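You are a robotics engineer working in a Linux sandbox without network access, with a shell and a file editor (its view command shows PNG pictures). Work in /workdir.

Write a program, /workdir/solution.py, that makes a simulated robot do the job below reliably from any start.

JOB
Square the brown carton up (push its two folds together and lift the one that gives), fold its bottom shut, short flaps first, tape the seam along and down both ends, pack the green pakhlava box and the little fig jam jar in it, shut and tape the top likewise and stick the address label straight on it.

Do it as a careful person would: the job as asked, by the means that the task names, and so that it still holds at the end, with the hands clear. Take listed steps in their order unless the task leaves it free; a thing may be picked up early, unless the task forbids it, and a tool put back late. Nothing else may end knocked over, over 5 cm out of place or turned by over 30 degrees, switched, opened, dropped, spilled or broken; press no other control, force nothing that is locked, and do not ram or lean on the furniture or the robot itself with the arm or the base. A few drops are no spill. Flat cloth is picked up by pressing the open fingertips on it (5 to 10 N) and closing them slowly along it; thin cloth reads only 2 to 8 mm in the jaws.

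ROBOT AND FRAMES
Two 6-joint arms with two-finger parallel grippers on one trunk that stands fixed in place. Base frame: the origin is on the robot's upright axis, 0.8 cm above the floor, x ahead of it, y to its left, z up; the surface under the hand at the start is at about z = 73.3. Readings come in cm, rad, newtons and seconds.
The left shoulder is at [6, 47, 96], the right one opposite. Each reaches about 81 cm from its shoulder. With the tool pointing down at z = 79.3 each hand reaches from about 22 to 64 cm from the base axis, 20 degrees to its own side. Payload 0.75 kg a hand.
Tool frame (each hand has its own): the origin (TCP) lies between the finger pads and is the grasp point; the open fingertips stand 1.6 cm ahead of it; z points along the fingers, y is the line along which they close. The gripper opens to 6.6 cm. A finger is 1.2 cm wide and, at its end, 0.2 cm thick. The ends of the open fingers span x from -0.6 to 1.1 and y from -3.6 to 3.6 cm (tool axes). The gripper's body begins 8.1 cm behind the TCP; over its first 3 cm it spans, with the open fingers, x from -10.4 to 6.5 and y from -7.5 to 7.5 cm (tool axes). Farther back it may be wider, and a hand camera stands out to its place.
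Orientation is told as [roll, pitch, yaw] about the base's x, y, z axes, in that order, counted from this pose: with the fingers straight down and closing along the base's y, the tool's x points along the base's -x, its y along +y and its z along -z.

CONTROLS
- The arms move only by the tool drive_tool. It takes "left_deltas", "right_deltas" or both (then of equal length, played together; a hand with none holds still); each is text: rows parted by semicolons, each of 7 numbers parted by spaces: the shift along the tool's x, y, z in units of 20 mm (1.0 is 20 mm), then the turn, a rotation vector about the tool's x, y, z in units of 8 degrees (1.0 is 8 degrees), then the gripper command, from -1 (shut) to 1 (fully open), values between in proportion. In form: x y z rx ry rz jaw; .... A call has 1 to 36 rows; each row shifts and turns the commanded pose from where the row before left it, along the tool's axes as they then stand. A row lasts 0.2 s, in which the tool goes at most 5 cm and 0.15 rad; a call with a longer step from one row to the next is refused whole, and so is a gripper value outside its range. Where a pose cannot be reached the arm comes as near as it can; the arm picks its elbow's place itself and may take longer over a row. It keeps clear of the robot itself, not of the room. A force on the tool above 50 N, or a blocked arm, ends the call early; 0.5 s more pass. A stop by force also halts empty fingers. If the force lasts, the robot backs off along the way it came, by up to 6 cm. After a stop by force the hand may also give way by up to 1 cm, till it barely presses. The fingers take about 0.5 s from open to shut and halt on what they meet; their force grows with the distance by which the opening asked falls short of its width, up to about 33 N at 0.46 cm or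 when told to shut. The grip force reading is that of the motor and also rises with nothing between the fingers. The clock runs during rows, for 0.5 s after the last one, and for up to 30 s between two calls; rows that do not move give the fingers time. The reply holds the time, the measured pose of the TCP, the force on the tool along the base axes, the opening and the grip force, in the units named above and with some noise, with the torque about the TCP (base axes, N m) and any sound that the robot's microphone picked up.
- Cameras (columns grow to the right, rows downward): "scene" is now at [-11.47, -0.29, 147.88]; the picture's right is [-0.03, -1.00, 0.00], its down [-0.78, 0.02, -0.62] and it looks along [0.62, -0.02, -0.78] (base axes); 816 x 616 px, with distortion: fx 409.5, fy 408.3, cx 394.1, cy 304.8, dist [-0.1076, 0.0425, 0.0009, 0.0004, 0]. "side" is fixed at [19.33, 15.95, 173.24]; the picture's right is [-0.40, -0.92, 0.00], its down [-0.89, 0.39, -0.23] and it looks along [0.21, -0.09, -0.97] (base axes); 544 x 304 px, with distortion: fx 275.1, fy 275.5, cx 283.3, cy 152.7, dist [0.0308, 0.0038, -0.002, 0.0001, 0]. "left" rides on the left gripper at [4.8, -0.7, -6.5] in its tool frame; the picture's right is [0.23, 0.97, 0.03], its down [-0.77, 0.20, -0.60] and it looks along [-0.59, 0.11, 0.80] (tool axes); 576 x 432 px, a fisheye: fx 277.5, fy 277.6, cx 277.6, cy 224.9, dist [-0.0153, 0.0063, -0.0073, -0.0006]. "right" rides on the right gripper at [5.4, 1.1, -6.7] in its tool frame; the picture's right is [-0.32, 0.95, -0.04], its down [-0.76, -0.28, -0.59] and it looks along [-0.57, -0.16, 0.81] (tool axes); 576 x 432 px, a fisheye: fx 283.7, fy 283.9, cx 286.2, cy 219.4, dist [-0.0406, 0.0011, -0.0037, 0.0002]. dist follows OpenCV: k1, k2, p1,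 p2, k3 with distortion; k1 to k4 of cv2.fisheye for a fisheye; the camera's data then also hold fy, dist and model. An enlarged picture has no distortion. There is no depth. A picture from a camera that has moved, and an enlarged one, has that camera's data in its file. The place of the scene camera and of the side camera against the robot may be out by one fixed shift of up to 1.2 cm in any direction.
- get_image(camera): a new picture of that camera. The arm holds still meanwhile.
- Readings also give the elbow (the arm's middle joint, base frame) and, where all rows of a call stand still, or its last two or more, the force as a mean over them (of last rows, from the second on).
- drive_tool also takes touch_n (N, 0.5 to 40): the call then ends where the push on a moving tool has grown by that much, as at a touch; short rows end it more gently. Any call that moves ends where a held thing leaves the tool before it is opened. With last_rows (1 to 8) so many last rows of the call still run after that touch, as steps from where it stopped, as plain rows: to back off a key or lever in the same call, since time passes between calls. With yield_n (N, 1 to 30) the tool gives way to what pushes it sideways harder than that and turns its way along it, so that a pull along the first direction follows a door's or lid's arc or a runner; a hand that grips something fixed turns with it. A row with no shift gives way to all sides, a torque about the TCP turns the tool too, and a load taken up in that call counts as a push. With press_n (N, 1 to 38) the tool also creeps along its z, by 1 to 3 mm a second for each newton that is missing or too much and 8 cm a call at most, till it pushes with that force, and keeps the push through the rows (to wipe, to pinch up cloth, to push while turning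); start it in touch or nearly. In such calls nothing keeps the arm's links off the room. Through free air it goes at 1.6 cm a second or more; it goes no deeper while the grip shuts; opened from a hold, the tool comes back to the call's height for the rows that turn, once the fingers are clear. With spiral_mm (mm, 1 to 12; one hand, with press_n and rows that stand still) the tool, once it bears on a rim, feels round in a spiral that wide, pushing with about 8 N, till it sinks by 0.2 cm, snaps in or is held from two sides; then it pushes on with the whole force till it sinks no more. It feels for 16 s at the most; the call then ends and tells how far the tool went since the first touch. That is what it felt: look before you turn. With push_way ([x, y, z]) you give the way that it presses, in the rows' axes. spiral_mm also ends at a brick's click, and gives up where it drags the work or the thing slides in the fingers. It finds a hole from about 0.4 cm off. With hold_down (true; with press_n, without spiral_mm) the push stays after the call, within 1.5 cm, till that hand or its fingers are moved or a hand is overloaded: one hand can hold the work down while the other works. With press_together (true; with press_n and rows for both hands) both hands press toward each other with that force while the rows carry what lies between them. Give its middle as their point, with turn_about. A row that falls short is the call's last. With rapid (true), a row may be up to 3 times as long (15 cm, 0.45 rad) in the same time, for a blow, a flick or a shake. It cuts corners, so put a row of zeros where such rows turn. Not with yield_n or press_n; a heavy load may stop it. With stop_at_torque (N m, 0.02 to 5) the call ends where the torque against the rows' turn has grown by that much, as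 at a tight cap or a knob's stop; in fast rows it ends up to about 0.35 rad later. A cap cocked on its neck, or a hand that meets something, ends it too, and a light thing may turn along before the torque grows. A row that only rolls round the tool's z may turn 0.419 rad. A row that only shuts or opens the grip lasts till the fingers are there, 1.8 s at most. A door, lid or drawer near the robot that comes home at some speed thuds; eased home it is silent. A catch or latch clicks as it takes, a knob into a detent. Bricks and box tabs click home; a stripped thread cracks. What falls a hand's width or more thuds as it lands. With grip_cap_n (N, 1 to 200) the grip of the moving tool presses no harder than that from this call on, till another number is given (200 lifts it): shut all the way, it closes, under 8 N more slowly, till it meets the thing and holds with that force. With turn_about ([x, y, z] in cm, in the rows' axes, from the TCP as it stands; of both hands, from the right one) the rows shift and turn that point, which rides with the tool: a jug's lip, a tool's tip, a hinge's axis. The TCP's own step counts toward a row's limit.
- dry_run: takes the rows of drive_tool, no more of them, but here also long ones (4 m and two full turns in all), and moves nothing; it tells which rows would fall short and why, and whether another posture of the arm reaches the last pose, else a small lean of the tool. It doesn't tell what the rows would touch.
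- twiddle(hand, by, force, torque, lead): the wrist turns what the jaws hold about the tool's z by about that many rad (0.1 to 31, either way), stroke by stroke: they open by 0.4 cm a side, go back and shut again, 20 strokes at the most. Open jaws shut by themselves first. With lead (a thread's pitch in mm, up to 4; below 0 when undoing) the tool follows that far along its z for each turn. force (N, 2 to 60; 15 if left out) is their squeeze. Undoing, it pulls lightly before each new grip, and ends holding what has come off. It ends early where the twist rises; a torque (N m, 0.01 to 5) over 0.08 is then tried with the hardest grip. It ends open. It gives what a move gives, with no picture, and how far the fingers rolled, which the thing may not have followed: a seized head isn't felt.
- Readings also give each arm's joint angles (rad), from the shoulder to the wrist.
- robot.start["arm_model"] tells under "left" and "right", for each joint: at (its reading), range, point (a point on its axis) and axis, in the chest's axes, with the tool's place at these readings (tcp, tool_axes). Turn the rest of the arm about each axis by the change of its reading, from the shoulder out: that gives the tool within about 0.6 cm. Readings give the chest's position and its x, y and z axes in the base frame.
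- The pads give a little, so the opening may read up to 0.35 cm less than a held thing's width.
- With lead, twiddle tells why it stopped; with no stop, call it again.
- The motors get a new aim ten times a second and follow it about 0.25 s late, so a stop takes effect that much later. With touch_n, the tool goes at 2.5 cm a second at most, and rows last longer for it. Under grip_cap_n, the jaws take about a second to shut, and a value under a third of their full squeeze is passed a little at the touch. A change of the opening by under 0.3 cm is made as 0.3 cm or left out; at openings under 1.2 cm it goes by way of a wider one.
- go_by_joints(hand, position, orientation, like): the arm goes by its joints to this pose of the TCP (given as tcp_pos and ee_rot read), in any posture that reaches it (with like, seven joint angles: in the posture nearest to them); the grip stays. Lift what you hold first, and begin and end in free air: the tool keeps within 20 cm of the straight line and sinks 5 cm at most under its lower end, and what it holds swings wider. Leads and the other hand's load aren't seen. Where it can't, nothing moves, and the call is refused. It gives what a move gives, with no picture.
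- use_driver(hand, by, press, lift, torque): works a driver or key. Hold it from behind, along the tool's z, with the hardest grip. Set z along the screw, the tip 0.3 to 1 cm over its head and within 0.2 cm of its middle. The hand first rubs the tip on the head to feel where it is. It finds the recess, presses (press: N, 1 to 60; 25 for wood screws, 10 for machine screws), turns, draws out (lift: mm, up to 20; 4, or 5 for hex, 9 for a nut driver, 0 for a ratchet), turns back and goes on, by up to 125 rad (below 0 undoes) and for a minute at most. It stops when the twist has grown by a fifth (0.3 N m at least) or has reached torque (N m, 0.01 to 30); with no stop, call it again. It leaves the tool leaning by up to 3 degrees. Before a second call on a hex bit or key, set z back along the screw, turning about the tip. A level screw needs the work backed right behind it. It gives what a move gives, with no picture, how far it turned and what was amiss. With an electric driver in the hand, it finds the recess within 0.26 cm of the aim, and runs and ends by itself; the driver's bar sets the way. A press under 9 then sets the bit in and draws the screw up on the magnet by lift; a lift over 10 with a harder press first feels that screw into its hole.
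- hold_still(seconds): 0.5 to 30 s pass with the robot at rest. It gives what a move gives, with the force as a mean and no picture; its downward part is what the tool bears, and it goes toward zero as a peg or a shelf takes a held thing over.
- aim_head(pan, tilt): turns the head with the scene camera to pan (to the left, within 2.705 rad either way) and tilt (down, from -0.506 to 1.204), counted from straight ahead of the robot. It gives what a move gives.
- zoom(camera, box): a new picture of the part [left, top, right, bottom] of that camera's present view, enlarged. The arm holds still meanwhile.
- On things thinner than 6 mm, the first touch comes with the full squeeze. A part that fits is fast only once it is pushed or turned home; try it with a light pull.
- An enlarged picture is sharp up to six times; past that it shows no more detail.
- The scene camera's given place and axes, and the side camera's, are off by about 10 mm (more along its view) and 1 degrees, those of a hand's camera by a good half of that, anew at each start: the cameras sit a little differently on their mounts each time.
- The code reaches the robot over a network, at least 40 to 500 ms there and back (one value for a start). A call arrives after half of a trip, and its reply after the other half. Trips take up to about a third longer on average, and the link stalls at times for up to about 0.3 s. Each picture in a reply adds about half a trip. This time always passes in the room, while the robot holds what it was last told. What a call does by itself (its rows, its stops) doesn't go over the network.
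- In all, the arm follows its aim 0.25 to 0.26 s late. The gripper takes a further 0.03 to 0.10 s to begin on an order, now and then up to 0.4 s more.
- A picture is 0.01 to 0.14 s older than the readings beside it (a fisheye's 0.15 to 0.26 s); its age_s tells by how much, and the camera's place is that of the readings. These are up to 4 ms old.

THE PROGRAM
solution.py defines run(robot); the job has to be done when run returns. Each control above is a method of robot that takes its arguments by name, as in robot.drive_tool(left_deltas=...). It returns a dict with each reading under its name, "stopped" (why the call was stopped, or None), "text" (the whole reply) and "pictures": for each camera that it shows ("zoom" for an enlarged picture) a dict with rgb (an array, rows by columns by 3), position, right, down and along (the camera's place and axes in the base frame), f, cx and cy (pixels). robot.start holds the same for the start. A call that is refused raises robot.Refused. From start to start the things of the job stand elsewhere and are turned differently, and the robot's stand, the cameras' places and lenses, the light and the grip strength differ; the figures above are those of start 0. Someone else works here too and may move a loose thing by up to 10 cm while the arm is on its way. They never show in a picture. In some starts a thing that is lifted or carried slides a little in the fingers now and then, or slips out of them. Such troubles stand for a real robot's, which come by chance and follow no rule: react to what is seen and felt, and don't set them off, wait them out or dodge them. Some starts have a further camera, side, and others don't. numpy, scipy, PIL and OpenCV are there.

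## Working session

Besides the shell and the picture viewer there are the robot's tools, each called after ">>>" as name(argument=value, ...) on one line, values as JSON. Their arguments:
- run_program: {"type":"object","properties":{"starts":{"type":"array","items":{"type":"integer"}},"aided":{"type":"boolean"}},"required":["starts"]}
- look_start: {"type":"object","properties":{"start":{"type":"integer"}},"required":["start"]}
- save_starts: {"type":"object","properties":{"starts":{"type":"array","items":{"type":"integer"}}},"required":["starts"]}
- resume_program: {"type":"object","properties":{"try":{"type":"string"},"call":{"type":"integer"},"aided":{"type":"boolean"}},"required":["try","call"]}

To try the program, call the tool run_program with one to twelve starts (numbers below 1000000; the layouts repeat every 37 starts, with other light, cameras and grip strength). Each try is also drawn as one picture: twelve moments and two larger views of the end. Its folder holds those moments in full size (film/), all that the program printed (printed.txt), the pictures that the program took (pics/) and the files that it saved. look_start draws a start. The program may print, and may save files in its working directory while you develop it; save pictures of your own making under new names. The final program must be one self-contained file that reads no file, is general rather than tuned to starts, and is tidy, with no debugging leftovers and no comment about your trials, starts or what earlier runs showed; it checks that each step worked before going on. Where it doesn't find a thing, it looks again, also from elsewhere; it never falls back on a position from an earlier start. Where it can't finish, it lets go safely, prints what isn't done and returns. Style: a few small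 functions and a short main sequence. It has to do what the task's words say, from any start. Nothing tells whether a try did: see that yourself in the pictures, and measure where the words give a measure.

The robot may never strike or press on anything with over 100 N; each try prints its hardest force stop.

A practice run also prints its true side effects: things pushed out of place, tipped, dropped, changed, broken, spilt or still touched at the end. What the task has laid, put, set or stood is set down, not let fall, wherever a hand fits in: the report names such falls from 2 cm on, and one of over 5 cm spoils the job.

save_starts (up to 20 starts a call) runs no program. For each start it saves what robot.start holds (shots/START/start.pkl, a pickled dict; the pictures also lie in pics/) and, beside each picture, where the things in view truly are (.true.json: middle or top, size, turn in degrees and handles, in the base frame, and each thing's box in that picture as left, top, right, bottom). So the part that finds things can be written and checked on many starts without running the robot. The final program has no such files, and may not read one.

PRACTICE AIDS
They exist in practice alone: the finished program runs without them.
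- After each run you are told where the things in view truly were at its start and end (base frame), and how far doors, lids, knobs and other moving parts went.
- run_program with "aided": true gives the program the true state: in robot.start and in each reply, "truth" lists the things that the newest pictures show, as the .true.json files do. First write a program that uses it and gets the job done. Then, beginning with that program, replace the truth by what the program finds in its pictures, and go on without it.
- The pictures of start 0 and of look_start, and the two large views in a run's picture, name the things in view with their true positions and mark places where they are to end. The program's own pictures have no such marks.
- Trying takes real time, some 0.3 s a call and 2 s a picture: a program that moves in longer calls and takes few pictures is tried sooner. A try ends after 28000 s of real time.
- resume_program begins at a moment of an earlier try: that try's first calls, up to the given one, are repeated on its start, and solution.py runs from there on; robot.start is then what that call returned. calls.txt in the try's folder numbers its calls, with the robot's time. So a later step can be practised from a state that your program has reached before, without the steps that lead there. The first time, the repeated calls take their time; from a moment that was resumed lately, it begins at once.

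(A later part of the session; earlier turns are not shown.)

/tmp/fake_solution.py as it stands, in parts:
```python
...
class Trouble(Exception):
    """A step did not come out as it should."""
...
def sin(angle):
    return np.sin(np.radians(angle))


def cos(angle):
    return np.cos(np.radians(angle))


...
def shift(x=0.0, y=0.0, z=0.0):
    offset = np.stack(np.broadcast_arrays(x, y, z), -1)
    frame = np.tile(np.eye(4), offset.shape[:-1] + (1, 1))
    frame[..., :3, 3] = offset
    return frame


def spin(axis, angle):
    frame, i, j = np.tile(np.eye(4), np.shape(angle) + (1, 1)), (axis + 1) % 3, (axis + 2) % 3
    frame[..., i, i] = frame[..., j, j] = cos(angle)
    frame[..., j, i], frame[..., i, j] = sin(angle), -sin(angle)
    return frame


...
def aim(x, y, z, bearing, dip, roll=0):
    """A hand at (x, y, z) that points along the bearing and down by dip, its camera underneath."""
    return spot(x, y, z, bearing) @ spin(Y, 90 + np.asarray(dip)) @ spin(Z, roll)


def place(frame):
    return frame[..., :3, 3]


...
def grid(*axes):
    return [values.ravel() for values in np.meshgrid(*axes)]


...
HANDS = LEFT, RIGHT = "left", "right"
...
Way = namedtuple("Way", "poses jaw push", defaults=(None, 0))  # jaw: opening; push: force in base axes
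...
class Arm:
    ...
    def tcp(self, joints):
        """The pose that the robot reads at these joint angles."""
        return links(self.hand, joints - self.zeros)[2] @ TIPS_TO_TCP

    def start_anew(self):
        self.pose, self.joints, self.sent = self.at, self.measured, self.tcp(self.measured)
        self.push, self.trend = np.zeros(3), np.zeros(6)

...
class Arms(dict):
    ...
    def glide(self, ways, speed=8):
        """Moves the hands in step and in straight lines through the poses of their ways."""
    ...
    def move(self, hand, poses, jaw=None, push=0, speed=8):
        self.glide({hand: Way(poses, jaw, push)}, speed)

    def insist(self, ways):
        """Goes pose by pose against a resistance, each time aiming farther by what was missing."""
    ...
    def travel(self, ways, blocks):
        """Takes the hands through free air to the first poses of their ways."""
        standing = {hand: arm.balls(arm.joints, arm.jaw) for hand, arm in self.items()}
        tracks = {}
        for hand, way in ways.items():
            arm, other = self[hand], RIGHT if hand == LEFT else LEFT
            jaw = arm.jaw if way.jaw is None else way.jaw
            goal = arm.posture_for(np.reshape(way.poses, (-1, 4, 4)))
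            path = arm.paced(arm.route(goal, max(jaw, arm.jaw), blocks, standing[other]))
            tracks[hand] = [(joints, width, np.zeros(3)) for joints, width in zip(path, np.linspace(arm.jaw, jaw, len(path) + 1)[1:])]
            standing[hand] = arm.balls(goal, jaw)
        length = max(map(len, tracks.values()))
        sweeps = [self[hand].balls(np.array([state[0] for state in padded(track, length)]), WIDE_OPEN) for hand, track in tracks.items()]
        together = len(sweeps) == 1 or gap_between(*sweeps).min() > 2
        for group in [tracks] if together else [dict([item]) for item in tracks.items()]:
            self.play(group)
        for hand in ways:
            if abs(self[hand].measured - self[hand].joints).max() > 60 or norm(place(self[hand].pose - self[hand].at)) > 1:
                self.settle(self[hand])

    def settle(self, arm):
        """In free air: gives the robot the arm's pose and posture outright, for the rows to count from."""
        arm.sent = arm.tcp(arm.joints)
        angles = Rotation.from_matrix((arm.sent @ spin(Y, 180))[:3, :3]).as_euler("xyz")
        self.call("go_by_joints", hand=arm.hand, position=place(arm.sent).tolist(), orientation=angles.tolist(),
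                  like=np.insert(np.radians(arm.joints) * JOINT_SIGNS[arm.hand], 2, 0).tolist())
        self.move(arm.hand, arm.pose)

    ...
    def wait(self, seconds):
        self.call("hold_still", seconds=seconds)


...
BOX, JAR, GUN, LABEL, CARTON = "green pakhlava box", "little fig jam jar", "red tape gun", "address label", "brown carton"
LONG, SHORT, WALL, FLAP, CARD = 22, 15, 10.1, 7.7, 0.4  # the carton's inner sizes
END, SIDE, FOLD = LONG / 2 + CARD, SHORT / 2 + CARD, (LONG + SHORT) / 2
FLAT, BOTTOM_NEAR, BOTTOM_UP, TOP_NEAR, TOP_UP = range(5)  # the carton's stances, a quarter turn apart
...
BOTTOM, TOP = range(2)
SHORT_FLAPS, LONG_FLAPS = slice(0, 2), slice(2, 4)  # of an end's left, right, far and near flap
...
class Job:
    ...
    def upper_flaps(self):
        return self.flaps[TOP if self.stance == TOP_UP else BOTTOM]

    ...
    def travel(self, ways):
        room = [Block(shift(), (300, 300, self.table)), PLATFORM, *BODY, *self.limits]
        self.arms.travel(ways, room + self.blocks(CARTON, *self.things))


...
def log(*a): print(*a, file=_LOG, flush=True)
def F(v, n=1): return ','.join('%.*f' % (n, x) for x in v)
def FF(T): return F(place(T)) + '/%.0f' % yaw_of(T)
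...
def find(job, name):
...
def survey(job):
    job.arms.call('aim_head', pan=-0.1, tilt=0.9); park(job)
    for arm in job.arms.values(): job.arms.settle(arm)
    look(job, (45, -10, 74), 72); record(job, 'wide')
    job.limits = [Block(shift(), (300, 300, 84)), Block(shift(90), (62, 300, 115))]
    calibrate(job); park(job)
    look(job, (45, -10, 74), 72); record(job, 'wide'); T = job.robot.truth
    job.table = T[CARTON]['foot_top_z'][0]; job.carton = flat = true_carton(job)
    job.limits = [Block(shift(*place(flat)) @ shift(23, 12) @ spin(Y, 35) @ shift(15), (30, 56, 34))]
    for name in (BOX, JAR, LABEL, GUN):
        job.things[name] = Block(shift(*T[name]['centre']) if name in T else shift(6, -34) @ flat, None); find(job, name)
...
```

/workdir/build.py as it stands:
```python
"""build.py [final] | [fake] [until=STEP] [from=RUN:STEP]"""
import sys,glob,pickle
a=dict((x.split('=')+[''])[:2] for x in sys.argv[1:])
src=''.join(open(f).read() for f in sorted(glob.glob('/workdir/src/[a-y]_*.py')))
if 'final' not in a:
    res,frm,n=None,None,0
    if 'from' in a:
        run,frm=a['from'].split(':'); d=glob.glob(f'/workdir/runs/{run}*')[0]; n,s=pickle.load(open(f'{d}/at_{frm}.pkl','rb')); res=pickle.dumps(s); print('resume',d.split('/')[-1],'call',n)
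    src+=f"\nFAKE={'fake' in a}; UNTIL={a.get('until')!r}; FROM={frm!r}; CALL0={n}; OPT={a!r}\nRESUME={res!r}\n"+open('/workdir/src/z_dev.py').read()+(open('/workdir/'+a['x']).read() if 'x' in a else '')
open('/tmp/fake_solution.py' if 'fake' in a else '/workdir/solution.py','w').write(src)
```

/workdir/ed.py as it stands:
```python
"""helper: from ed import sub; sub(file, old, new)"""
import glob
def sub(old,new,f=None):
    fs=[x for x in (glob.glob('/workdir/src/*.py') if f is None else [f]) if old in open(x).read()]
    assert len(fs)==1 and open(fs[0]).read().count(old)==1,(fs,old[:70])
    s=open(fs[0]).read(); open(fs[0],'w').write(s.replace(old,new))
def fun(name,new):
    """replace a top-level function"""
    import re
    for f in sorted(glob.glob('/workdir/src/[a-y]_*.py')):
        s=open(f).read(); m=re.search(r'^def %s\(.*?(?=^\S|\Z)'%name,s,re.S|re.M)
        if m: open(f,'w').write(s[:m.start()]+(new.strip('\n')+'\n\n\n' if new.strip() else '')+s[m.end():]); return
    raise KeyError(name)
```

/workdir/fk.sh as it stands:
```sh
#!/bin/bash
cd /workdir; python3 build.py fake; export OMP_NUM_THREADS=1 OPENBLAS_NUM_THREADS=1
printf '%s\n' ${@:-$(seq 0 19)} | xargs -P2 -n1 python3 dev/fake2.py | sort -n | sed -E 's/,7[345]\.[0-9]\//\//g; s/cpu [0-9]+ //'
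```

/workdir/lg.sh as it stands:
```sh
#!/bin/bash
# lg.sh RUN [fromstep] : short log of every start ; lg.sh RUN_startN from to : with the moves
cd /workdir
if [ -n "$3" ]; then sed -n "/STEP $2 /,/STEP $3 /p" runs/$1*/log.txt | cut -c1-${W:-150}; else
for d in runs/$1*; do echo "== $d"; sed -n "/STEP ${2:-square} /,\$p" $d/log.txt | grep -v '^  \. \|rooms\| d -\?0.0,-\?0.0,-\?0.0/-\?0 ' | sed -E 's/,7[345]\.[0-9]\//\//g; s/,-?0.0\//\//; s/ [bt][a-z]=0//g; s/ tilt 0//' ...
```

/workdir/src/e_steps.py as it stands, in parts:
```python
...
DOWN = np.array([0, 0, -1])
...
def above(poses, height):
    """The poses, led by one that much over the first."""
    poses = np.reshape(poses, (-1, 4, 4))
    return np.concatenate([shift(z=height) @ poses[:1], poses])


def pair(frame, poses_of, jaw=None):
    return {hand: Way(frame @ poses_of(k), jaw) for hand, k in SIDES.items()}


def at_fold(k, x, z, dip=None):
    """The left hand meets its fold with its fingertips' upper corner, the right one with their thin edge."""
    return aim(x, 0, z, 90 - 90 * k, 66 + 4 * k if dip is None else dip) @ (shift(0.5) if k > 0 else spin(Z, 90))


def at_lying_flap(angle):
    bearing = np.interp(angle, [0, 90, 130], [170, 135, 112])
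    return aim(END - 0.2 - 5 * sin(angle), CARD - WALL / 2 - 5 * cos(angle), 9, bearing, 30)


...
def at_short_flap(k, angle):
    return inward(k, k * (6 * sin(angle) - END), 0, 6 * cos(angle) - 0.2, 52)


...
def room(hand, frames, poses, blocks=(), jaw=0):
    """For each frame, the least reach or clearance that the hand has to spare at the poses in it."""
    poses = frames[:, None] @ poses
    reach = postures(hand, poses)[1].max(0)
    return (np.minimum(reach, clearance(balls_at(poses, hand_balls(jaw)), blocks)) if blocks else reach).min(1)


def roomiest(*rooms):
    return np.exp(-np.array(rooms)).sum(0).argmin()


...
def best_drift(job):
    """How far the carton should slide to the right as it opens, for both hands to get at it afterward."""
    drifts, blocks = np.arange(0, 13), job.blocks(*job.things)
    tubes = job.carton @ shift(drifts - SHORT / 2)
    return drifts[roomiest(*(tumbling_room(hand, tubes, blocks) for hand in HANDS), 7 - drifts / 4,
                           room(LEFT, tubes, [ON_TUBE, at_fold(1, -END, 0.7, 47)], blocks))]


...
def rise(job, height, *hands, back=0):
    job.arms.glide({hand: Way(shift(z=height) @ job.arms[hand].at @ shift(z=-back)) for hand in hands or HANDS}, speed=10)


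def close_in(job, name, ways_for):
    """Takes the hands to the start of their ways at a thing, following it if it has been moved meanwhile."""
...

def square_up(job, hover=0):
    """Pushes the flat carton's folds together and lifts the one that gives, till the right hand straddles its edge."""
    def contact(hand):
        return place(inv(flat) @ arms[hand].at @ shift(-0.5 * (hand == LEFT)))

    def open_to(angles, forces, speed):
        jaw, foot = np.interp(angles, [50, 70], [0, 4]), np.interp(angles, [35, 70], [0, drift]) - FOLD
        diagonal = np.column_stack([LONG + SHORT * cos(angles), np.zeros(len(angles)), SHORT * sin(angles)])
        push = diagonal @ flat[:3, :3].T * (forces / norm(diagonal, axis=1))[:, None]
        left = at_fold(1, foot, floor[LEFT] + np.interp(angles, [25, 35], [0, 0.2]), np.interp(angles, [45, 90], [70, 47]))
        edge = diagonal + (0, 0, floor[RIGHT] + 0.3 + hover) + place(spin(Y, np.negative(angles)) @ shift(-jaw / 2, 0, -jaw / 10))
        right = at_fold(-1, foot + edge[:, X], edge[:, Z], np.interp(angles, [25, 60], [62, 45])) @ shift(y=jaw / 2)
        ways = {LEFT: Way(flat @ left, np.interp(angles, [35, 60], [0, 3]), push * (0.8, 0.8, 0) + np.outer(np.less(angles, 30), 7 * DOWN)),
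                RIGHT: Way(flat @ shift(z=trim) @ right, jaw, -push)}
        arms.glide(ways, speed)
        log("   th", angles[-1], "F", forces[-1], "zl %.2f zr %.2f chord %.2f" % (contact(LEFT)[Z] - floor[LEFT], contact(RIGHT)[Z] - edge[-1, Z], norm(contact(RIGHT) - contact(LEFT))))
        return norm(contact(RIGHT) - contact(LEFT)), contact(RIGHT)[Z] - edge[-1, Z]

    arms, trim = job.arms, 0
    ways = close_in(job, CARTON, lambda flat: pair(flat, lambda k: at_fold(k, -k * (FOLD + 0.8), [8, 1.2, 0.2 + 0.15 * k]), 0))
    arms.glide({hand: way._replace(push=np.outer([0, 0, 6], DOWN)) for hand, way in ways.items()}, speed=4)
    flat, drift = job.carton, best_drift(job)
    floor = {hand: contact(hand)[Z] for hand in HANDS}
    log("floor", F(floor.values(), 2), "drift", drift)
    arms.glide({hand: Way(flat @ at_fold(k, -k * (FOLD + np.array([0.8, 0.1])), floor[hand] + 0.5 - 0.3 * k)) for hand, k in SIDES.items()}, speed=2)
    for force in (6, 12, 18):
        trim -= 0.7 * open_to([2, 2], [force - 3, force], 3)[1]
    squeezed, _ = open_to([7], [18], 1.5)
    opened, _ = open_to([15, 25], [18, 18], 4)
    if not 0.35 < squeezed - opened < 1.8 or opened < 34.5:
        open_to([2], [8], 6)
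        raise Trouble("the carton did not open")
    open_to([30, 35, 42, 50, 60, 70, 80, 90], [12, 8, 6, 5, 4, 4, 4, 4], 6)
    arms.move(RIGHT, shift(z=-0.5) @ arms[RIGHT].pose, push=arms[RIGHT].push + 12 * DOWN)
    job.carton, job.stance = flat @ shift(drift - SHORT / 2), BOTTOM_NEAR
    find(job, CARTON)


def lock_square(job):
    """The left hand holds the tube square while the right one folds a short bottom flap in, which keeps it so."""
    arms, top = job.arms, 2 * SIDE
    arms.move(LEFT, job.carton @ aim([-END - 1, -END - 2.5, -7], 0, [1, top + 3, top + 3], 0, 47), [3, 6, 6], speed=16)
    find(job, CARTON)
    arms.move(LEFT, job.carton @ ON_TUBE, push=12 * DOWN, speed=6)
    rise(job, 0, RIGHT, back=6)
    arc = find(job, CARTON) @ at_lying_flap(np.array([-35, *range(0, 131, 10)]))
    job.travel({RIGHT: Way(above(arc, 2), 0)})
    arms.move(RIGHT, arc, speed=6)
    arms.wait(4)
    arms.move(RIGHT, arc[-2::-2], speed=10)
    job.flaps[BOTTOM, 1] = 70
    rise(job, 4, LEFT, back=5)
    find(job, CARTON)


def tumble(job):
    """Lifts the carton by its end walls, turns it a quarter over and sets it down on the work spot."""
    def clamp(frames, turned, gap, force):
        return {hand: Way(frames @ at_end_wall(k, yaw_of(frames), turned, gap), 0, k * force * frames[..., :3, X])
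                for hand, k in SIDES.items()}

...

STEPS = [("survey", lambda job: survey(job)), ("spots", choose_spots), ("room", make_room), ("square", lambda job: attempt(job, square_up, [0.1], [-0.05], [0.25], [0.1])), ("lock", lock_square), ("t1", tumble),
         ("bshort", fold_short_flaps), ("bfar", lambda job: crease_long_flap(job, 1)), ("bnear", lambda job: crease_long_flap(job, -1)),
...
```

```bash
cd /workdir && ./lg.sh 062 | grep -v END
```

```text
== runs/062_start0
STEP square 49 t=86
floor 0.47,0.11 drift 4
   th 2 F 6 zl 0.04 zr -0.13 chord 36.74
   th 2 F 12 zl 0.06 zr -0.08 chord 36.67
   th 2 F 18 zl 0.02 zr 0.21 chord 36.61
   th 7 F 18 zl 0.02 zr -0.10 chord 36.60
   th 25 F 18 zl 0.03 zr 0.22 chord 35.88
RETRY the move was cut short: stopped in row 14 (left hand): the force on the tool passed its limit at 50 N (the readings are from after the stop); the commanded pose is now the measured one
  62 CARTON 44.8,-11.9/-81 d -2.5,-0.1/-1 z6.3 tilt 30 tf=1 wl=59 wr=59
  66 CARTON 47.8,-15.5/-76 d 4.0,2.4/5 z0.2 bf=1 tf=1 wl=23
floor 0.55,0.14 drift 2
   th 2 F 6 zl -0.04 zr 0.41 chord 35.25
   th 2 F 12 zl -0.00 zr 0.50 chord 35.12
   th 2 F 18 zl -0.02 zr 0.42 chord 35.12
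   th 7 F 18 zl -0.09 zr 0.45 chord 32.24
   th 25 F 18 zl 0.01 zr -0.75 chord 28.00
   th 2 F 8 zl 0.04 zr -0.35 chord 32.40
RETRY the carton did not open
  78 CARTON 46.8,-14.5/-72 d -1.2,-0.7/4 z0.2 bf=1 tf=1 wl=33
  80 CARTON 47.0,-14.9/-72 d 0.5,0.0/0 z0.2 bf=1 tf=1 wl=26
floor 0.46,0.11 drift 4
   th 2 F 6 zl 0.08 zr 0.67 chord 35.00
   th 2 F 12 zl 0.03 zr 0.65 chord 34.86
   th 2 F 18 zl 0.05 zr 0.12 chord 34.99
   th 7 F 18 zl 0.14 zr 0.41 chord 29.85
   th 25 F 18 zl 0.29 zr -0.78 chord 28.00
   th 2 F 8 zl 0.10 zr -0.18 chord 32.38
RETRY the carton did not open
  90 CARTON 46.0,-14.1/-69 d -1.1,-0.6/3 z0.2 bf=1 wl=33
  92 CARTON 46.2,-14.5/-69 d 0.5,0.0/0 z0.2 bf=1 wl=26
floor 0.55,0.12 drift 4
   th 2 F 6 zl -0.08 zr 0.38 chord 35.09
   th 2 F 12 zl -0.02 zr 0.40 chord 32.05
   th 2 F 18 zl -0.04 zr 0.45 chord 31.29
   th 7 F 18 zl 0.02 zr 0.14 chord 30.45
   th 25 F 18 zl 0.11 zr -0.56 chord 28.18
   th 2 F 8 zl -0.02 zr -0.13 chord 32.63
FAILED square Trouble('the carton did not open') [('<lambda>', 1003), ('attempt', 994), ('square_up', 721)]
== runs/062_start6
STEP square 49 t=69
floor 0.20,0.13 drift 5
   th 2 F 6 zl 0.07 zr -0.15 chord 36.96
   th 2 F 12 zl -0.02 zr -0.02 chord 36.97
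   th 2 F 18 zl 0.07 zr -0.02 chord 36.91
RETRY the move was cut short: stopped in row 1 (right hand): the arm was blocked; the commanded pose is now the measured one
  60 CARTON 51.0,-13.7/-81 d 0.8,0.1/-2 z0.2 wl=2
floor 0.26,0.30 drift 4
   th 2 F 6 zl 0.21 zr 0.95 chord 34.73
   th 2 F 12 zl 0.29 zr 0.50 chord 31.22
   th 2 F 18 zl 0.34 zr 0.33 chord 28.92
   th 7 F 18 zl 0.41 zr -0.30 chord 27.30
   th 25 F 18 zl 0.42 zr -0.61 chord 26.69
   th 2 F 8 zl 0.09 zr -0.04 chord 31.82
RETRY the carton did not open
  74 CARTON 50.6,-16.9/-77 d 3.1,-0.9/4 z0.2 wl=2
floor 0.20,0.12 drift 2
   th 2 F 6 zl -0.04 zr -0.13 chord 36.93
   th 2 F 12 zl 0.02 zr -0.03 chord 36.90
   th 2 F 18 zl 0.02 zr 0.17 chord 36.86
RETRY the move was cut short: stopped in row 1 (right hand): the arm was blocked; the commanded pose is now the measured one
  86 CARTON 50.8,-17.7/-79 d 0.8,0.1/-2 z0.2 wl=2
floor 0.22,0.38 drift 1
   th 2 F 6 zl -0.01 zr 0.85 chord 34.84
   th 2 F 12 zl -0.02 zr 0.40 chord 31.23
   th 2 F 18 zl 0.15 zr 0.20 chord 27.12
   th 7 F 18 zl 0.15 zr -0.13 chord 27.13
   th 25 F 18 zl 0.15 zr -0.21 chord 26.83
   th 2 F 8 zl 0.04 zr 0.21 chord 31.86
FAILED square Trouble('the carton did not open') [('<lambda>', 1003), ('attempt', 994), ('square_up', 721)]
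== runs/062_start9
STEP square 49 t=72
floor 0.49,-0.06 drift 5
   th 2 F 6 zl 0.41 zr 0.06 chord 36.58
   th 2 F 12 zl 0.36 zr 0.12 chord 36.63
   th 2 F 18 zl 0.43 zr 0.13 chord 36.53
   th 7 F 18 zl 0.44 zr -0.15 chord 36.47
   th 25 F 18 zl 0.43 zr -0.38 chord 36.50
   th 2 F 8 zl 0.38 zr 0.07 chord 36.65
RETRY the carton did not open
  62 CARTON 40.6,-13.8/-105 d 0.2,-0.1/-0 z0.2 wl=2
floor 0.49,-0.09 drift 5
   th 2 F 6 zl 0.39 zr 0.08 chord 36.67
   th 2 F 12 zl 0.34 zr 0.11 chord 36.65
   th 2 F 18 zl 0.33 zr 0.10 chord 36.73
   th 7 F 18 zl 0.38 zr -0.09 chord 36.65
   th 25 F 18 zl 0.32 zr -0.39 chord 36.67
   th 2 F 8 zl 0.29 zr 0.10 chord 36.74
RETRY the carton did not open
  74 CARTON 40.4,-14.0/-105 d 0.2,-0.1/-0 z0.2 wl=2
floor 0.48,-0.10 drift 5
   th 2 F 6 zl 0.26 zr -0.08 chord 36.82
   th 2 F 12 zl 0.34 zr 0.01 chord 36.75
   th 2 F 18 zl 0.34 zr 0.08 chord 36.66
   th 7 F 18 zl 0.37 zr -0.02 chord 36.71
   th 25 F 18 zl 0.31 zr -0.22 chord 36.66
   th 2 F 8 zl 0.34 zr 0.16 chord 36.74
RETRY the carton did not open
  86 CARTON 40.1,-14.1/-105 d 0.2,-0.3/-0 z0.2 wl=2
floor 0.53,-0.11 drift 5
   th 2 F 6 zl -0.01 zr 0.01 chord 36.86
   th 2 F 12 zl -0.02 zr 0.05 chord 36.87
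   th 2 F 18 zl -0.00 zr 0.10 chord 36.80
   th 7 F 18 zl -0.00 zr -0.17 chord 36.72
   th 25 F 18 zl -0.00 zr 0.06 chord 35.96
   th 90 F 4 zl 0.45 zr 0.72 chord 26.98
  98 CARTON 41.6,-10.9/-105 d -1.0,0.7/-0 z0.3 tilt 1 tf=1 wl=93 wr=93
STEP lock 98 t=144
  100 CARTON 41.5,-10.8/-105 d -0.1,-0.1/-0 z0.2 tf=1 wl=93 wr=93
  103 CARTON 41.4,-10.9/-105 d 0.2,-0.1/-0 z0.2 tf=1 wl=92 wr=92
  109 CARTON 43.1,-8.2/-98 d -3.1,1.0/7 z0.2 bb=-3 br=35 tf=1 wl=80 wr=80
STEP t1 109 t=167
  118 CARTON 38.3,-12.4/-61 d 0.3,-0.4/-2 z12.7 tilt 90 bb=-3 br=35 tb=1 wl=80 wr=80
STEP bshort 118 t=184
DONE 118 t=184
```

```bash
cd /workdir
cat > /tmp/e.py <<'E'
from ed import *
fun('square_up','''
def square_up(job, hover=0):
    """Pushes the flat carton's folds together and lifts the one that gives, till the right hand straddles its edge."""
    def contact(hand):
        return place(inv(flat) @ arms[hand].at @ (shift(-0.5) if hand == LEFT else shift(y=-arms[hand].opening / 2)))

    def open_to(angles, forces, speed):
        jaw, foot = np.interp(angles, [45, 60], [0, 4]), floor[LEFT][X] + np.interp(angles, [62, 66], [0, drift])
        diagonal = np.column_stack([LONG + SHORT * cos(angles), np.zeros(len(angles)), SHORT * sin(angles)])
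        push = diagonal @ flat[:3, :3].T * (forces / norm(diagonal, axis=1))[:, None]
        left = at_fold(1, foot, floor[LEFT][Z] + np.interp(angles, [60, 62, 90], [0, 0.6, 0.8]), np.interp(angles, [66, 90], [70, 47]))
        edge = diagonal + (0, 0, floor[RIGHT][Z] + 0.3 + hover) + place(spin(Y, np.negative(angles)) @ shift(-jaw / 2, 0, -jaw / 10))
        right = at_fold(-1, foot + edge[:, X], edge[:, Z], np.interp(angles, [25, 60], [62, 45])) @ shift(y=jaw / 2)
        ways = {LEFT: Way(flat @ left, np.interp(angles, [60, 64], [0, 3]), push * (0.9, 0.9, 0) + np.outer(np.less(angles, 60), 5 * DOWN)),
                RIGHT: Way(flat @ shift(z=trim) @ right, jaw, -push)}
        arms.glide(ways, speed)
        log("   th", angles[-1], "F", forces[-1], "zl %.2f zr %.2f chord %.2f" % ((contact(LEFT) - floor[LEFT])[Z], contact(RIGHT)[Z] - edge[-1, Z], norm(contact(RIGHT) - contact(LEFT))), F(contact(RIGHT) - contact(LEFT)))
        return norm(contact(RIGHT) - contact(LEFT)), contact(RIGHT)[Z] - edge[-1, Z]

    arms, trim = job.arms, 0
    ways = close_in(job, CARTON, lambda flat: pair(flat, lambda k: at_fold(k, -k * (FOLD + 1), [8, 1.2, 0.2 + 0.15 * k]), 0))
    arms.glide({hand: way._replace(push=np.outer([0, 0, 6], DOWN)) for hand, way in ways.items()}, speed=4)
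    flat, drift = job.carton, best_drift(job) + 1
    floor = {hand: contact(hand) for hand in HANDS}
    log("floor", *map(F, floor.values()), "drift", drift)
    arms.move(RIGHT, flat @ at_fold(-1, [FOLD + 1, floor[LEFT][X] + 2 * FOLD], floor[RIGHT][Z] + 0.75 + hover), speed=3)
    for force in (7, 15):
        trim -= 0.7 * open_to([2, 2], [force - 4, force], 3)[1]
    squeezed, _ = open_to([7], [15], 1.5)
    opened, _ = open_to([15, 25], [15, 15], 3)
    if not 0.35 < squeezed - opened < 1.8 or opened < 34.5:
        open_to([2], [8], 6)
        raise Trouble("the carton did not open")
    open_to([30, 37, 45, 52, 60], [12, 8, 6, 5, 4], 6)
    open_to([62, 66, 78, 89], [3, 3, 3, 3], 6)
    arms.move(RIGHT, shift(z=-0.5) @ arms[RIGHT].pose, push=arms[RIGHT].push + 15 * DOWN)
    log("   pressed", F(contact(RIGHT) - contact(LEFT), 2))
    job.carton, job.stance = flat @ shift(contact(LEFT)[X] + END), BOTTOM_NEAR
    find(job, CARTON)
''')
fun('lock_square','''
def lock_square(job):
    """The left hand holds the tube square while the right one folds a short bottom flap in, which keeps it so."""
    arms, top = job.arms, 2 * SIDE
    x, bearing = grid(np.arange(-8, 1), (-15, 0, 15, 30))
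    holds = aim(x, 0, top + 0.3, bearing, 42)
    hold = holds[roomiest(room(LEFT, job.carton @ holds, shift()), 3 + x / 4 - abs(bearing) / 60)]
    log("   hold", FF(hold))
    arms.move(LEFT, job.carton @ [*aim([-END - 1, -END - 2.5], 0, [1, top + 3], 0, 47), shift(z=3) @ hold], [3, 6, 6], speed=16)
    arms.move(LEFT, job.carton @ [hold] * 1, push=8 * DOWN, speed=6)
    arms.move(LEFT, job.carton @ [hold, hold], push=np.outer([16, 24], DOWN))
    rise(job, 0, RIGHT, back=6)
    arc = find(job, CARTON) @ at_lying_flap(np.array([-30, *range(0, 131, 10)]))
    job.travel({RIGHT: Way(above(arc, 2), 0)})
    arms.move(RIGHT, arc, speed=3)
    find(job, CARTON)
    arms.wait(4)
    arms.move(RIGHT, arc[-2::-2], speed=10)
    job.flaps[BOTTOM, 1] = 70
    rise(job, 4, LEFT, back=5)
    find(job, CARTON)
''')
sub("aim(END - 0.2 - 5 * sin(angle), CARD - WALL / 2 - 5 * cos(angle), 9, bearing, 30)","aim(END - 0.2 - 6 * sin(angle), CARD - WALL / 2 - 6 * cos(angle), 9, bearing, 30)")
sub("""        self.push, self.trend = np.zeros(3), np.zeros(6)""","""        self.push, self.trend, self.adrift = np.zeros(3), np.zeros(6), True""")
sub("if abs(self[hand].measured - self[hand].joints).max() > 60 or norm","if self[hand].adrift or abs(self[hand].measured - self[hand].joints).max() > 60 or norm")
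sub("""        arm.sent = arm.tcp(arm.joints)
        angles""","""        arm.sent, arm.adrift = arm.tcp(arm.joints), False
        angles""")
sub("    for arm in job.arms.values(): job.arms.settle(arm)\n","")
sub("[0.1], [-0.05], [0.25], [0.1]","[0], [0.15]")
E
PYTHONPATH=. python3 /tmp/e.py; ./fk.sh 0 6 9 4 11 13| cut -c1-250; grep -h hold /tmp/fake/{0,6,9,4,11,13}/log.txt; python3 build.py until=bshort
```

```text
0 work 40.0,-10.0/-56 pack 34.4,-1.7/-56 | DONE 311 t=644 room.r.q5=0
4 work 41.5,-12.0/-59 pack 35.3,-1.7/-59 | DONE 311 t=644 square.l.q1=0 box.l.littl=-0.1 jar.l.addre=-0.1
6 work 43.0,-12.0/-59 pack 36.8,-1.7/-59 | DONE 301 t=625 
9 work 38.5,-12.0/-59 pack 33.3,-3.4/-59 | DONE 306 t=614 lock.r.body=-0.5 btape.r.q3=0
11 work 40.0,-12.0/-59 pack 33.8,-1.7/-59 | DONE 305 t=606 square.l.q1=0 bshort.r.q4=0 btape.r.q3=0 box.l.littl=-0.2 label.l.q3=0
13 work 43.0,-12.0/-56 pack 36.3,-2.1/-56 | DONE 311 t=653 room.r.q5=0 square.l.q1=0 t1.r.q4=0 bnear.l.q5=0 btape.r.q5=0 ttape.r.q5=0
   hold 0.0,0.0,16.1/-165
   hold -2.0,0.0,16.1/-165
   hold 0.0,0.0,16.1/-150
   hold -4.0,0.0,16.1/-165
   hold 0.0,0.0,16.1/-150
   hold -6.0,0.0,16.1/-165
```

>>> run_program(starts=[0,6,9], aided=true)

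```text
start 0: the program ran to its end; ended at 167 s after 84 calls; force stops 0; side effects: none; picture: runs/063_start0/film.png
truly, at the start (base frame, cm): brown carton middle [44.0, -7.0, 73.4], turned -80.0 degrees; green pakhlava box middle [37.1, 32.1, 75.0], turned 0.0 degrees; brown carton inside top [39.6, -7.8, 81.1], turned -80.0 degrees; little fig jam jar middle [39.6, 20.7, 75.6], turned -108.0 degrees; address label middle [54.5, 27.6, 80.8], turned -91.0 degrees; label feeder middle [57.1, 27.6, 77.0], turned -91.0 degrees; brown carton left bottom flap middle [35.0, -5.0, 74.1], turned to 0.0 degrees (shut 90.0, open 0.0); brown carton front bottom flap middle [35.2, -8.6, 73.4], turned to 0.0 degrees (shut 90.0, open 0.0); brown carton left wall middle [43.4, -3.6, 74.1], turned to 2.0 degrees (shut 90.0, open 0.0); brown carton back bottom flap middle [37.8, -23.3, 74.3], turned to 0.0 degrees (shut 90.0, open 0.0); brown carton back wall middle [46.6, -21.8, 74.3], turned to 178.0 degrees (shut 90.0, open 0.0); brown carton left top flap middle [51.8, -2.1, 74.1], turned to 0.0 degrees (shut 90.0, open 0.0); brown carton front top flap middle [52.7, -5.5, 73.4], turned to 0.0 degrees (shut 90.0, open 0.0); brown carton back top flap middle [55.3, -20.3, 74.3], turned to 0.0 degrees (shut 90.0, open 0.0); red tape gun middle [48.4, -41.6, 76.1], turned 11.0 degrees
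truly, at the end (base frame, cm): brown carton middle [33.0, -12.4, 85.9], turned -55.0 degrees; green pakhlava box middle [37.1, 32.1, 75.0], turned 0.0 degrees; brown carton inside top [39.2, -8.0, 90.4], turned -55.0 degrees; little fig jam jar middle [39.6, 20.7, 75.6], turned -108.0 degrees; address label middle [54.5, 27.6, 80.8], turned -91.0 degrees; brown carton left bottom flap middle [33.6, -0.1, 94.4], turned to 0.0 degrees (shut 90.0, open 0.0); brown carton right bottom flap middle [46.4, -18.4, 94.4], turned to 1.4 degrees (shut 90.0, open 0.0); brown carton left wall middle [33.6, -0.1, 85.9], turned to 78.2 degrees (shut 90.0, open 0.0); brown carton right wall middle [46.4, -18.5, 85.9], turned to 78.2 degrees (shut 90.0, open 0.0); brown carton left top flap middle [33.6, -0.1, 77.4], turned to -0.0 degrees (shut 90.0, open 0.0); brown carton right top flap middle [46.4, -18.5, 77.4], turned to 0.0 degrees (shut 90.0, open 0.0); brown carton front bottom flap middle [33.0, -12.4, 94.8], turned to 0.0 degrees (shut 90.0, open 0.0); brown carton back bottom flap middle [47.0, -6.2, 94.8], turned to 0.0 degrees (shut 90.0, open 0.0); brown carton back wall middle [47.0, -6.2, 85.9], turned to 101.8 degrees (shut 90.0, open 0.0); brown carton front top flap middle [32.9, -12.4, 77.0], turned to -0.7 degrees (shut 90.0, open 0.0); brown carton back top flap middle [46.9, -6.3, 77.0], turned to 1.5 degrees (shut 90.0, open 0.0)
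truly, parts that move: brown carton left bottom flap turns from 90 (shut) to 0 (open) degrees: 0 at the start, 0 to 0 on the way, 0 at the end; brown carton front bottom flap turns from 90 (shut) to 0 (open) degrees: 0 at the start, 0 to 0.4 on the way, 0 at the end; brown carton left wall turns from 90 (shut) to 0 (open) degrees: 2 at the start, 2 to 135 on the way, 78.2 at the end; brown carton back bottom flap turns from 90 (shut) to 0 (open) degrees: 0 at the start, 0 to 0 on the way, 0 at the end; brown carton back wall turns from 90 (shut) to 0 (open) degrees: 178 at the start, 45 to 178 on the way, 101.8 at the end; brown carton left top flap turns from 90 (shut) to 0 (open) degrees: 0 at the start, 0 to 0 on the way, -0 at the end; brown carton front top flap turns from 90 (shut) to 0 (open) degrees: 0 at the start, -0.7 to 1.2 on the way, -0.7 at the end; brown carton back top flap turns from 90 (shut) to 0 (open) degrees: 0 at the start, 0 to 1.8 on the way, 1.5 at the end

start 6: the program ran to its end; ended at 138 s after 86 calls; force stops 0; side effects: none; picture: runs/063_start6/film.png
truly, at the start (base frame, cm): brown carton middle [49.3, -5.6, 73.4], turned -79.0 degrees; green pakhlava box middle [35.5, 30.1, 74.9], turned 38.0 degrees; brown carton inside top [44.9, -6.4, 81.1], turned -79.0 degrees; little fig jam jar middle [38.2, 18.6, 75.6], turned -108.0 degrees; address label middle [54.5, 25.2, 80.8], turned -97.0 degrees; brown carton left bottom flap middle [40.3, -3.8, 74.1], turned to 0.0 degrees (shut 90.0, open 0.0); brown carton front bottom flap middle [40.6, -7.3, 73.4], turned to 0.0 degrees (shut 90.0, open 0.0); label feeder middle [57.1, 24.9, 77.0], turned -97.0 degrees; brown carton back bottom flap middle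 [43.5, -22.0, 74.3], turned to 0.0 degrees (shut 90.0, open 0.0); brown carton left wall middle [48.7, -2.1, 74.1], turned to 2.0 degrees (shut 90.0, open 0.0); brown carton back wall middle [52.2, -20.3, 74.3], turned to 178.0 degrees (shut 90.0, open 0.0); brown carton left top flap middle [57.0, -0.5, 74.1], turned to 0.0 degrees (shut 90.0, open 0.0); brown carton front top flap middle [58.0, -3.9, 73.4], turned to 0.0 degrees (shut 90.0, open 0.0)
truly, at the end (base frame, cm): brown carton middle [35.7, -14.8, 85.9], turned -58.0 degrees; green pakhlava box middle [35.5, 30.1, 74.9], turned 38.0 degrees; brown carton inside top [42.2, -10.7, 90.4], turned -58.0 degrees; little fig jam jar middle [38.2, 18.6, 75.6], turned -108.0 degrees; address label middle [54.5, 25.2, 80.8], turned -97.0 degrees; brown carton left bottom flap middle [37.2, -2.8, 94.4], turned to -0.0 degrees (shut 90.0, open 0.0); brown carton right bottom flap middle [48.8, -21.8, 94.4], turned to 1.4 degrees (shut 90.0, open 0.0); brown carton left wall middle [37.2, -2.8, 85.9], turned to 76.5 degrees (shut 90.0, open 0.0); brown carton right wall middle [48.8, -21.9, 85.9], turned to 76.5 degrees (shut 90.0, open 0.0); brown carton left top flap middle [37.2, -2.8, 77.4], turned to 0.0 degrees (shut 90.0, open 0.0); brown carton right top flap middle [48.8, -21.9, 77.4], turned to -0.0 degrees (shut 90.0, open 0.0); brown carton front bottom flap middle [35.7, -14.8, 94.8], turned to 0.0 degrees (shut 90.0, open 0.0); brown carton back bottom flap middle [50.3, -9.9, 94.8], turned to 0.0 degrees (shut 90.0, open 0.0); brown carton back wall middle [50.3, -9.9, 85.9], turned to 103.5 degrees (shut 90.0, open 0.0); brown carton front top flap middle [35.7, -14.8, 77.0], turned to 0.5 degrees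 (shut 90.0, open 0.0); brown carton back top flap middle [50.2, -9.9, 77.0], turned to 1.2 degrees (shut 90.0, open 0.0)
truly, parts that move: brown carton left bottom flap turns from 90 (shut) to 0 (open) degrees: 0 at the start, 0 to 0 on the way, -0 at the end; brown carton front bottom flap turns from 90 (shut) to 0 (open) degrees: 0 at the start, 0 to 0.7 on the way, 0 at the end; brown carton back bottom flap turns from 90 (shut) to 0 (open) degrees: 0 at the start, 0 to 0 on the way, 0 at the end; brown carton left wall turns from 90 (shut) to 0 (open) degrees: 2 at the start, 2 to 135 on the way, 76.5 at the end; brown carton back wall turns from 90 (shut) to 0 (open) degrees: 178 at the start, 45 to 178 on the way, 103.5 at the end; brown carton left top flap turns from 90 (shut) to 0 (open) degrees: 0 at the start, 0 to 0 on the way, 0 at the end; brown carton front top flap turns from 90 (shut) to 0 (open) degrees: 0 at the start, 0 to 1 on the way, 0.5 at the end; brown carton back top flap turns from 90 (shut) to 0 (open) degrees: 0 at the start, 0 to 1.2 on the way, 1.2 at the end

start 9: the program ran to its end; ended at 103 s after 68 calls; force stops 0; side effects: pc carton back is still touched; picture: runs/063_start9/film.png
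truly, at the start (base frame, cm): brown carton middle [42.7, -6.4, 73.5], turned -105.0 degrees; green pakhlava box middle [35.9, 32.4, 75.0], turned 25.0 degrees; brown carton inside top [38.4, -5.2, 81.2], turned -105.0 degrees; little fig jam jar middle [33.4, 21.2, 75.8], turned -84.0 degrees; address label middle [49.7, 30.7, 80.8], turned -91.0 degrees; label feeder middle [52.3, 30.7, 77.1], turned -91.0 degrees; brown carton left bottom flap middle [35.4, -0.8, 74.1], turned to 0.0 degrees (shut 90.0, open 0.0); brown carton front bottom flap middle [34.1, -4.1, 73.5], turned to 0.0 degrees (shut 90.0, open 0.0); brown carton back bottom flap middle [30.3, -18.6, 74.4], turned to 0.0 degrees (shut 90.0, open 0.0); brown carton left wall middle [43.6, -3.0, 74.1], turned to 2.0 degrees (shut 90.0, open 0.0); brown carton back wall middle [38.8, -20.8, 74.4], turned to 178.0 degrees (shut 90.0, open 0.0); brown carton left top flap middle [51.8, -5.2, 74.1], turned to 0.0 degrees (shut 90.0, open 0.0); brown carton front top flap middle [51.3, -8.7, 73.5], turned to 0.0 degrees (shut 90.0, open 0.0); brown carton back top flap middle [47.4, -23.1, 74.4], turned to 0.0 degrees (shut 90.0, open 0.0)
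truly, at the end (base frame, cm): brown carton middle [43.1, -1.2, 73.5], turned -103.0 degrees; green pakhlava box middle [35.9, 32.4, 75.0], turned 25.0 degrees; brown carton inside top [38.8, -0.2, 81.2], turned -103.0 degrees; little fig jam jar middle [33.4, 21.2, 75.8], turned -84.0 degrees; address label middle [49.7, 30.7, 80.8], turned -91.0 degrees; brown carton back wall middle [40.4, -13.5, 82.0], turned to 147.2 degrees (shut 90.0, open 0.0); brown carton back bottom flap middle [31.7, -11.5, 82.0], turned to 0.0 degrees (shut 90.0, open 0.0); brown carton back top flap middle [49.0, -15.4, 82.0], turned to 0.0 degrees (shut 90.0, open 0.0); brown carton right wall middle [39.3, -18.2, 77.6], turned to 32.8 degrees (shut 90.0, open 0.0); brown carton left wall middle [44.2, 3.5, 77.9], turned to 32.8 degrees (shut 90.0, open 0.0); brown carton right bottom flap middle [31.0, -16.3, 77.6], turned to -0.1 degrees (shut 90.0, open 0.0); brown carton front bottom flap middle [34.5, 0.8, 73.5], turned to 0.3 degrees (shut 90.0, open 0.0); brown carton right top flap middle [47.6, -20.0, 77.6], turned to -0.1 degrees (shut 90.0, open 0.0); brown carton left bottom flap middle [35.9, 5.4, 77.9], turned to 0.0 degrees (shut 90.0, open 0.0); brown carton front top flap middle [51.8, -3.1, 73.6], turned to 0.9 degrees (shut 90.0, open 0.0); brown carton left top flap middle [52.5, 1.6, 77.9], turned to 0.0 degrees (shut 90.0, open 0.0)
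truly, parts that move: brown carton left bottom flap turns from 90 (shut) to 0 (open) degrees: 0 at the start, 0 to 0 on the way, 0 at the end; brown carton front bottom flap turns from 90 (shut) to 0 (open) degrees: 0 at the start, 0 to 0.3 on the way, 0.3 at the end; brown carton back bottom flap turns from 90 (shut) to 0 (open) degrees: 0 at the start, 0 to 0 on the way, 0 at the end; brown carton left wall turns from 90 (shut) to 0 (open) degrees: 2 at the start, 2 to 91 on the way, 32.8 at the end; brown carton back wall turns from 90 (shut) to 0 (open) degrees: 178 at the start, 89 to 178 on the way, 147.2 at the end; brown carton left top flap turns from 90 (shut) to 0 (open) degrees: 0 at the start, 0 to 0 on the way, 0 at the end; brown carton front top flap turns from 90 (shut) to 0 (open) degrees: 0 at the start, 0 to 1.3 on the way, 0.9 at the end; brown carton back top flap turns from 90 (shut) to 0 (open) degrees: 0 at the start, 0 to 0 on the way, 0 at the end
```

```bash
cd /workdir && ./lg.sh 063 | grep -v END
```

```text
== runs/063_start0
STEP square 49 t=86
floor -19.7,-0.2,0.5 19.6,-0.1,0.2 drift 5
   th 2 F 7 zl 0.05 zr 0.01 chord 36.78 36.8,-0.0,0.6
   th 2 F 15 zl 0.00 zr 0.05 chord 36.83 36.8,-0.7,0.7
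   th 7 F 15 zl 0.09 zr -0.09 chord 36.74 36.7,-0.9,1.7
   th 25 F 15 zl 0.07 zr 0.08 chord 36.04 35.5,-0.7,6.4
   th 60 F 4 zl 0.07 zr 0.30 chord 32.76 30.7,-0.0,11.4
   th 89 F 3 zl 0.91 zr -0.28 chord 25.37 22.4,-0.3,11.9
   pressed 22.29,-0.36,10.83
  62 CARTON 44.2,-9.5/-81 d -1.7,-0.2/-1 z0.2 tf=1 wl=102 wr=102
STEP lock 62 t=114
   hold 0.0,0.0,16.1/180
  67 CARTON 43.7,-7.5/-81 d -2.1,-0.3/0 z0.2 tf=1 wl=135 wr=135
  70 CARTON 46.8,-4.8/-84 d -2.1,3.5/-3 z0.2 br=1 tf=1 wl=135 wr=135
  74 CARTON 43.3,-9.5/-97 d 4.3,-4.0/-13 z0.2 br=1 tf=1 wl=95 wr=95
STEP t1 74 t=146
  77 CARTON 43.2,-9.9/-97 d 0.4,0.0/0 z0.2 br=1 tf=1 wl=92 wr=92
  83 CARTON 40.2,-9.2/-55 d -0.5,0.6/1 z12.7 tilt 90 br=1 tb=1 wl=78 wr=78
STEP bshort 83 t=165
DONE 83 t=165
== runs/063_start6
STEP square 49 t=69
floor -19.6,-0.3,0.2 19.5,-0.1,0.1 drift 6
   th 2 F 7 zl -0.03 zr -0.12 chord 36.76 36.8,-0.1,0.7
   th 2 F 15 zl 0.02 zr 0.03 chord 36.75 36.7,-0.5,0.8
   th 7 F 15 zl 0.02 zr -0.03 chord 36.71 36.7,-0.6,2.0
   th 25 F 15 zl 0.01 zr 0.27 chord 35.86 35.2,-0.5,6.8
   th 60 F 4 zl 0.12 zr 0.62 chord 32.53 30.3,0.2,11.8
   th 89 F 3 zl 0.32 zr -0.06 chord 28.05 24.9,-0.2,12.8
   pressed 25.04,-0.29,11.92
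  62 CARTON 51.2,-10.6/-80 d 0.7,0.9/-1 z0.4 tilt 1 wl=91 wr=91
STEP lock 62 t=92
   hold -3.0,0.0,16.1/-165
  67 CARTON 50.5,-7.7/-82 d -2.9,-0.2/-2 z0.2 wl=135 wr=135
  70 CARTON 52.9,-6.3/-71 d -1.1,2.6/11 z0.2 br=1 wl=135 wr=135
  74 CARTON 51.0,-9.1/-82 d 2.0,-2.6/-11 z0.2 br=2 wl=110 wr=110
STEP t1 74 t=121
  77 CARTON 51.4,-11.3/-82 d 2.2,0.0/-0 z0.2 br=1 wl=92 wr=92
  85 CARTON 43.2,-12.2/-58 d 0.3,0.0/1 z12.7 tilt 90 br=1 tb=1 wl=76 wr=76
STEP bshort 85 t=138
DONE 85 t=138
== runs/063_start9
STEP square 49 t=71
floor -19.4,-0.1,0.4 19.7,-0.2,-0.1 drift 6
   th 2 F 7 zl 0.09 zr -0.06 chord 36.88 36.9,-0.0,0.2
   th 2 F 15 zl 0.08 zr -0.01 chord 36.76 36.8,-0.2,0.2
   th 7 F 15 zl 0.12 zr 0.16 chord 36.66 36.6,-0.2,1.7
   th 25 F 15 zl 0.06 zr 0.20 chord 35.90 35.3,-0.1,6.3
   th 60 F 4 zl 0.15 zr -0.05 chord 32.67 30.9,-0.4,10.7
   th 89 F 3 zl 0.53 zr -0.24 chord 28.17 25.4,-1.2,12.0
   pressed 25.38,-1.02,11.39
  62 CARTON 42.5,-10.2/-106 d 0.4,0.8/-1 z0.4 tilt 1 tf=1 wl=91 wr=91
STEP lock 62 t=95
   hold 0.0,0.0,16.1/-150
  67 CARTON 41.7,-7.3/-103 d -2.5,-1.6/3 z0.2 wl=32 wr=32
FAILED lock RuntimeError('collapsed') [('lock_square', 741), ('find', 1077)]
```

```bash
cd /workdir
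cat > /tmp/e.py <<'E'
from ed import *
fun('fold_short_flaps','''
def fold_short_flaps(job):
    """Both hands push at once, so that the carton stays put."""
    arms = job.arms
    close_in(job, CARTON, lambda _: pair(job.rim, lambda k: above(at_short_flap(k, np.array([-25, 50, 110])), 4), 0))
    rim = job.rim
    arms.glide(pair(rim, lambda k: at_short_flap(k, -20)))
    arms.insist(pair(rim, lambda k: at_short_flap(k, np.array([15, 35, 55, 75, 95, 112, 112]))))
    find(job, CARTON)
    arms.wait(6)
    arms.glide(pair(rim, lambda k: [at_short_flap(k, 85), at_short_flap(k, 50), shift(-3 * k, 0, 7) @ at_short_flap(k, 45)]))
    job.upper_flaps[SHORT_FLAPS] = 70
    find(job, CARTON)
''')
E
PYTHONPATH=. python3 /tmp/e.py; python3 build.py from=063_start0:bshort until=t2
```

```text
resume 063_start0 call 83
```

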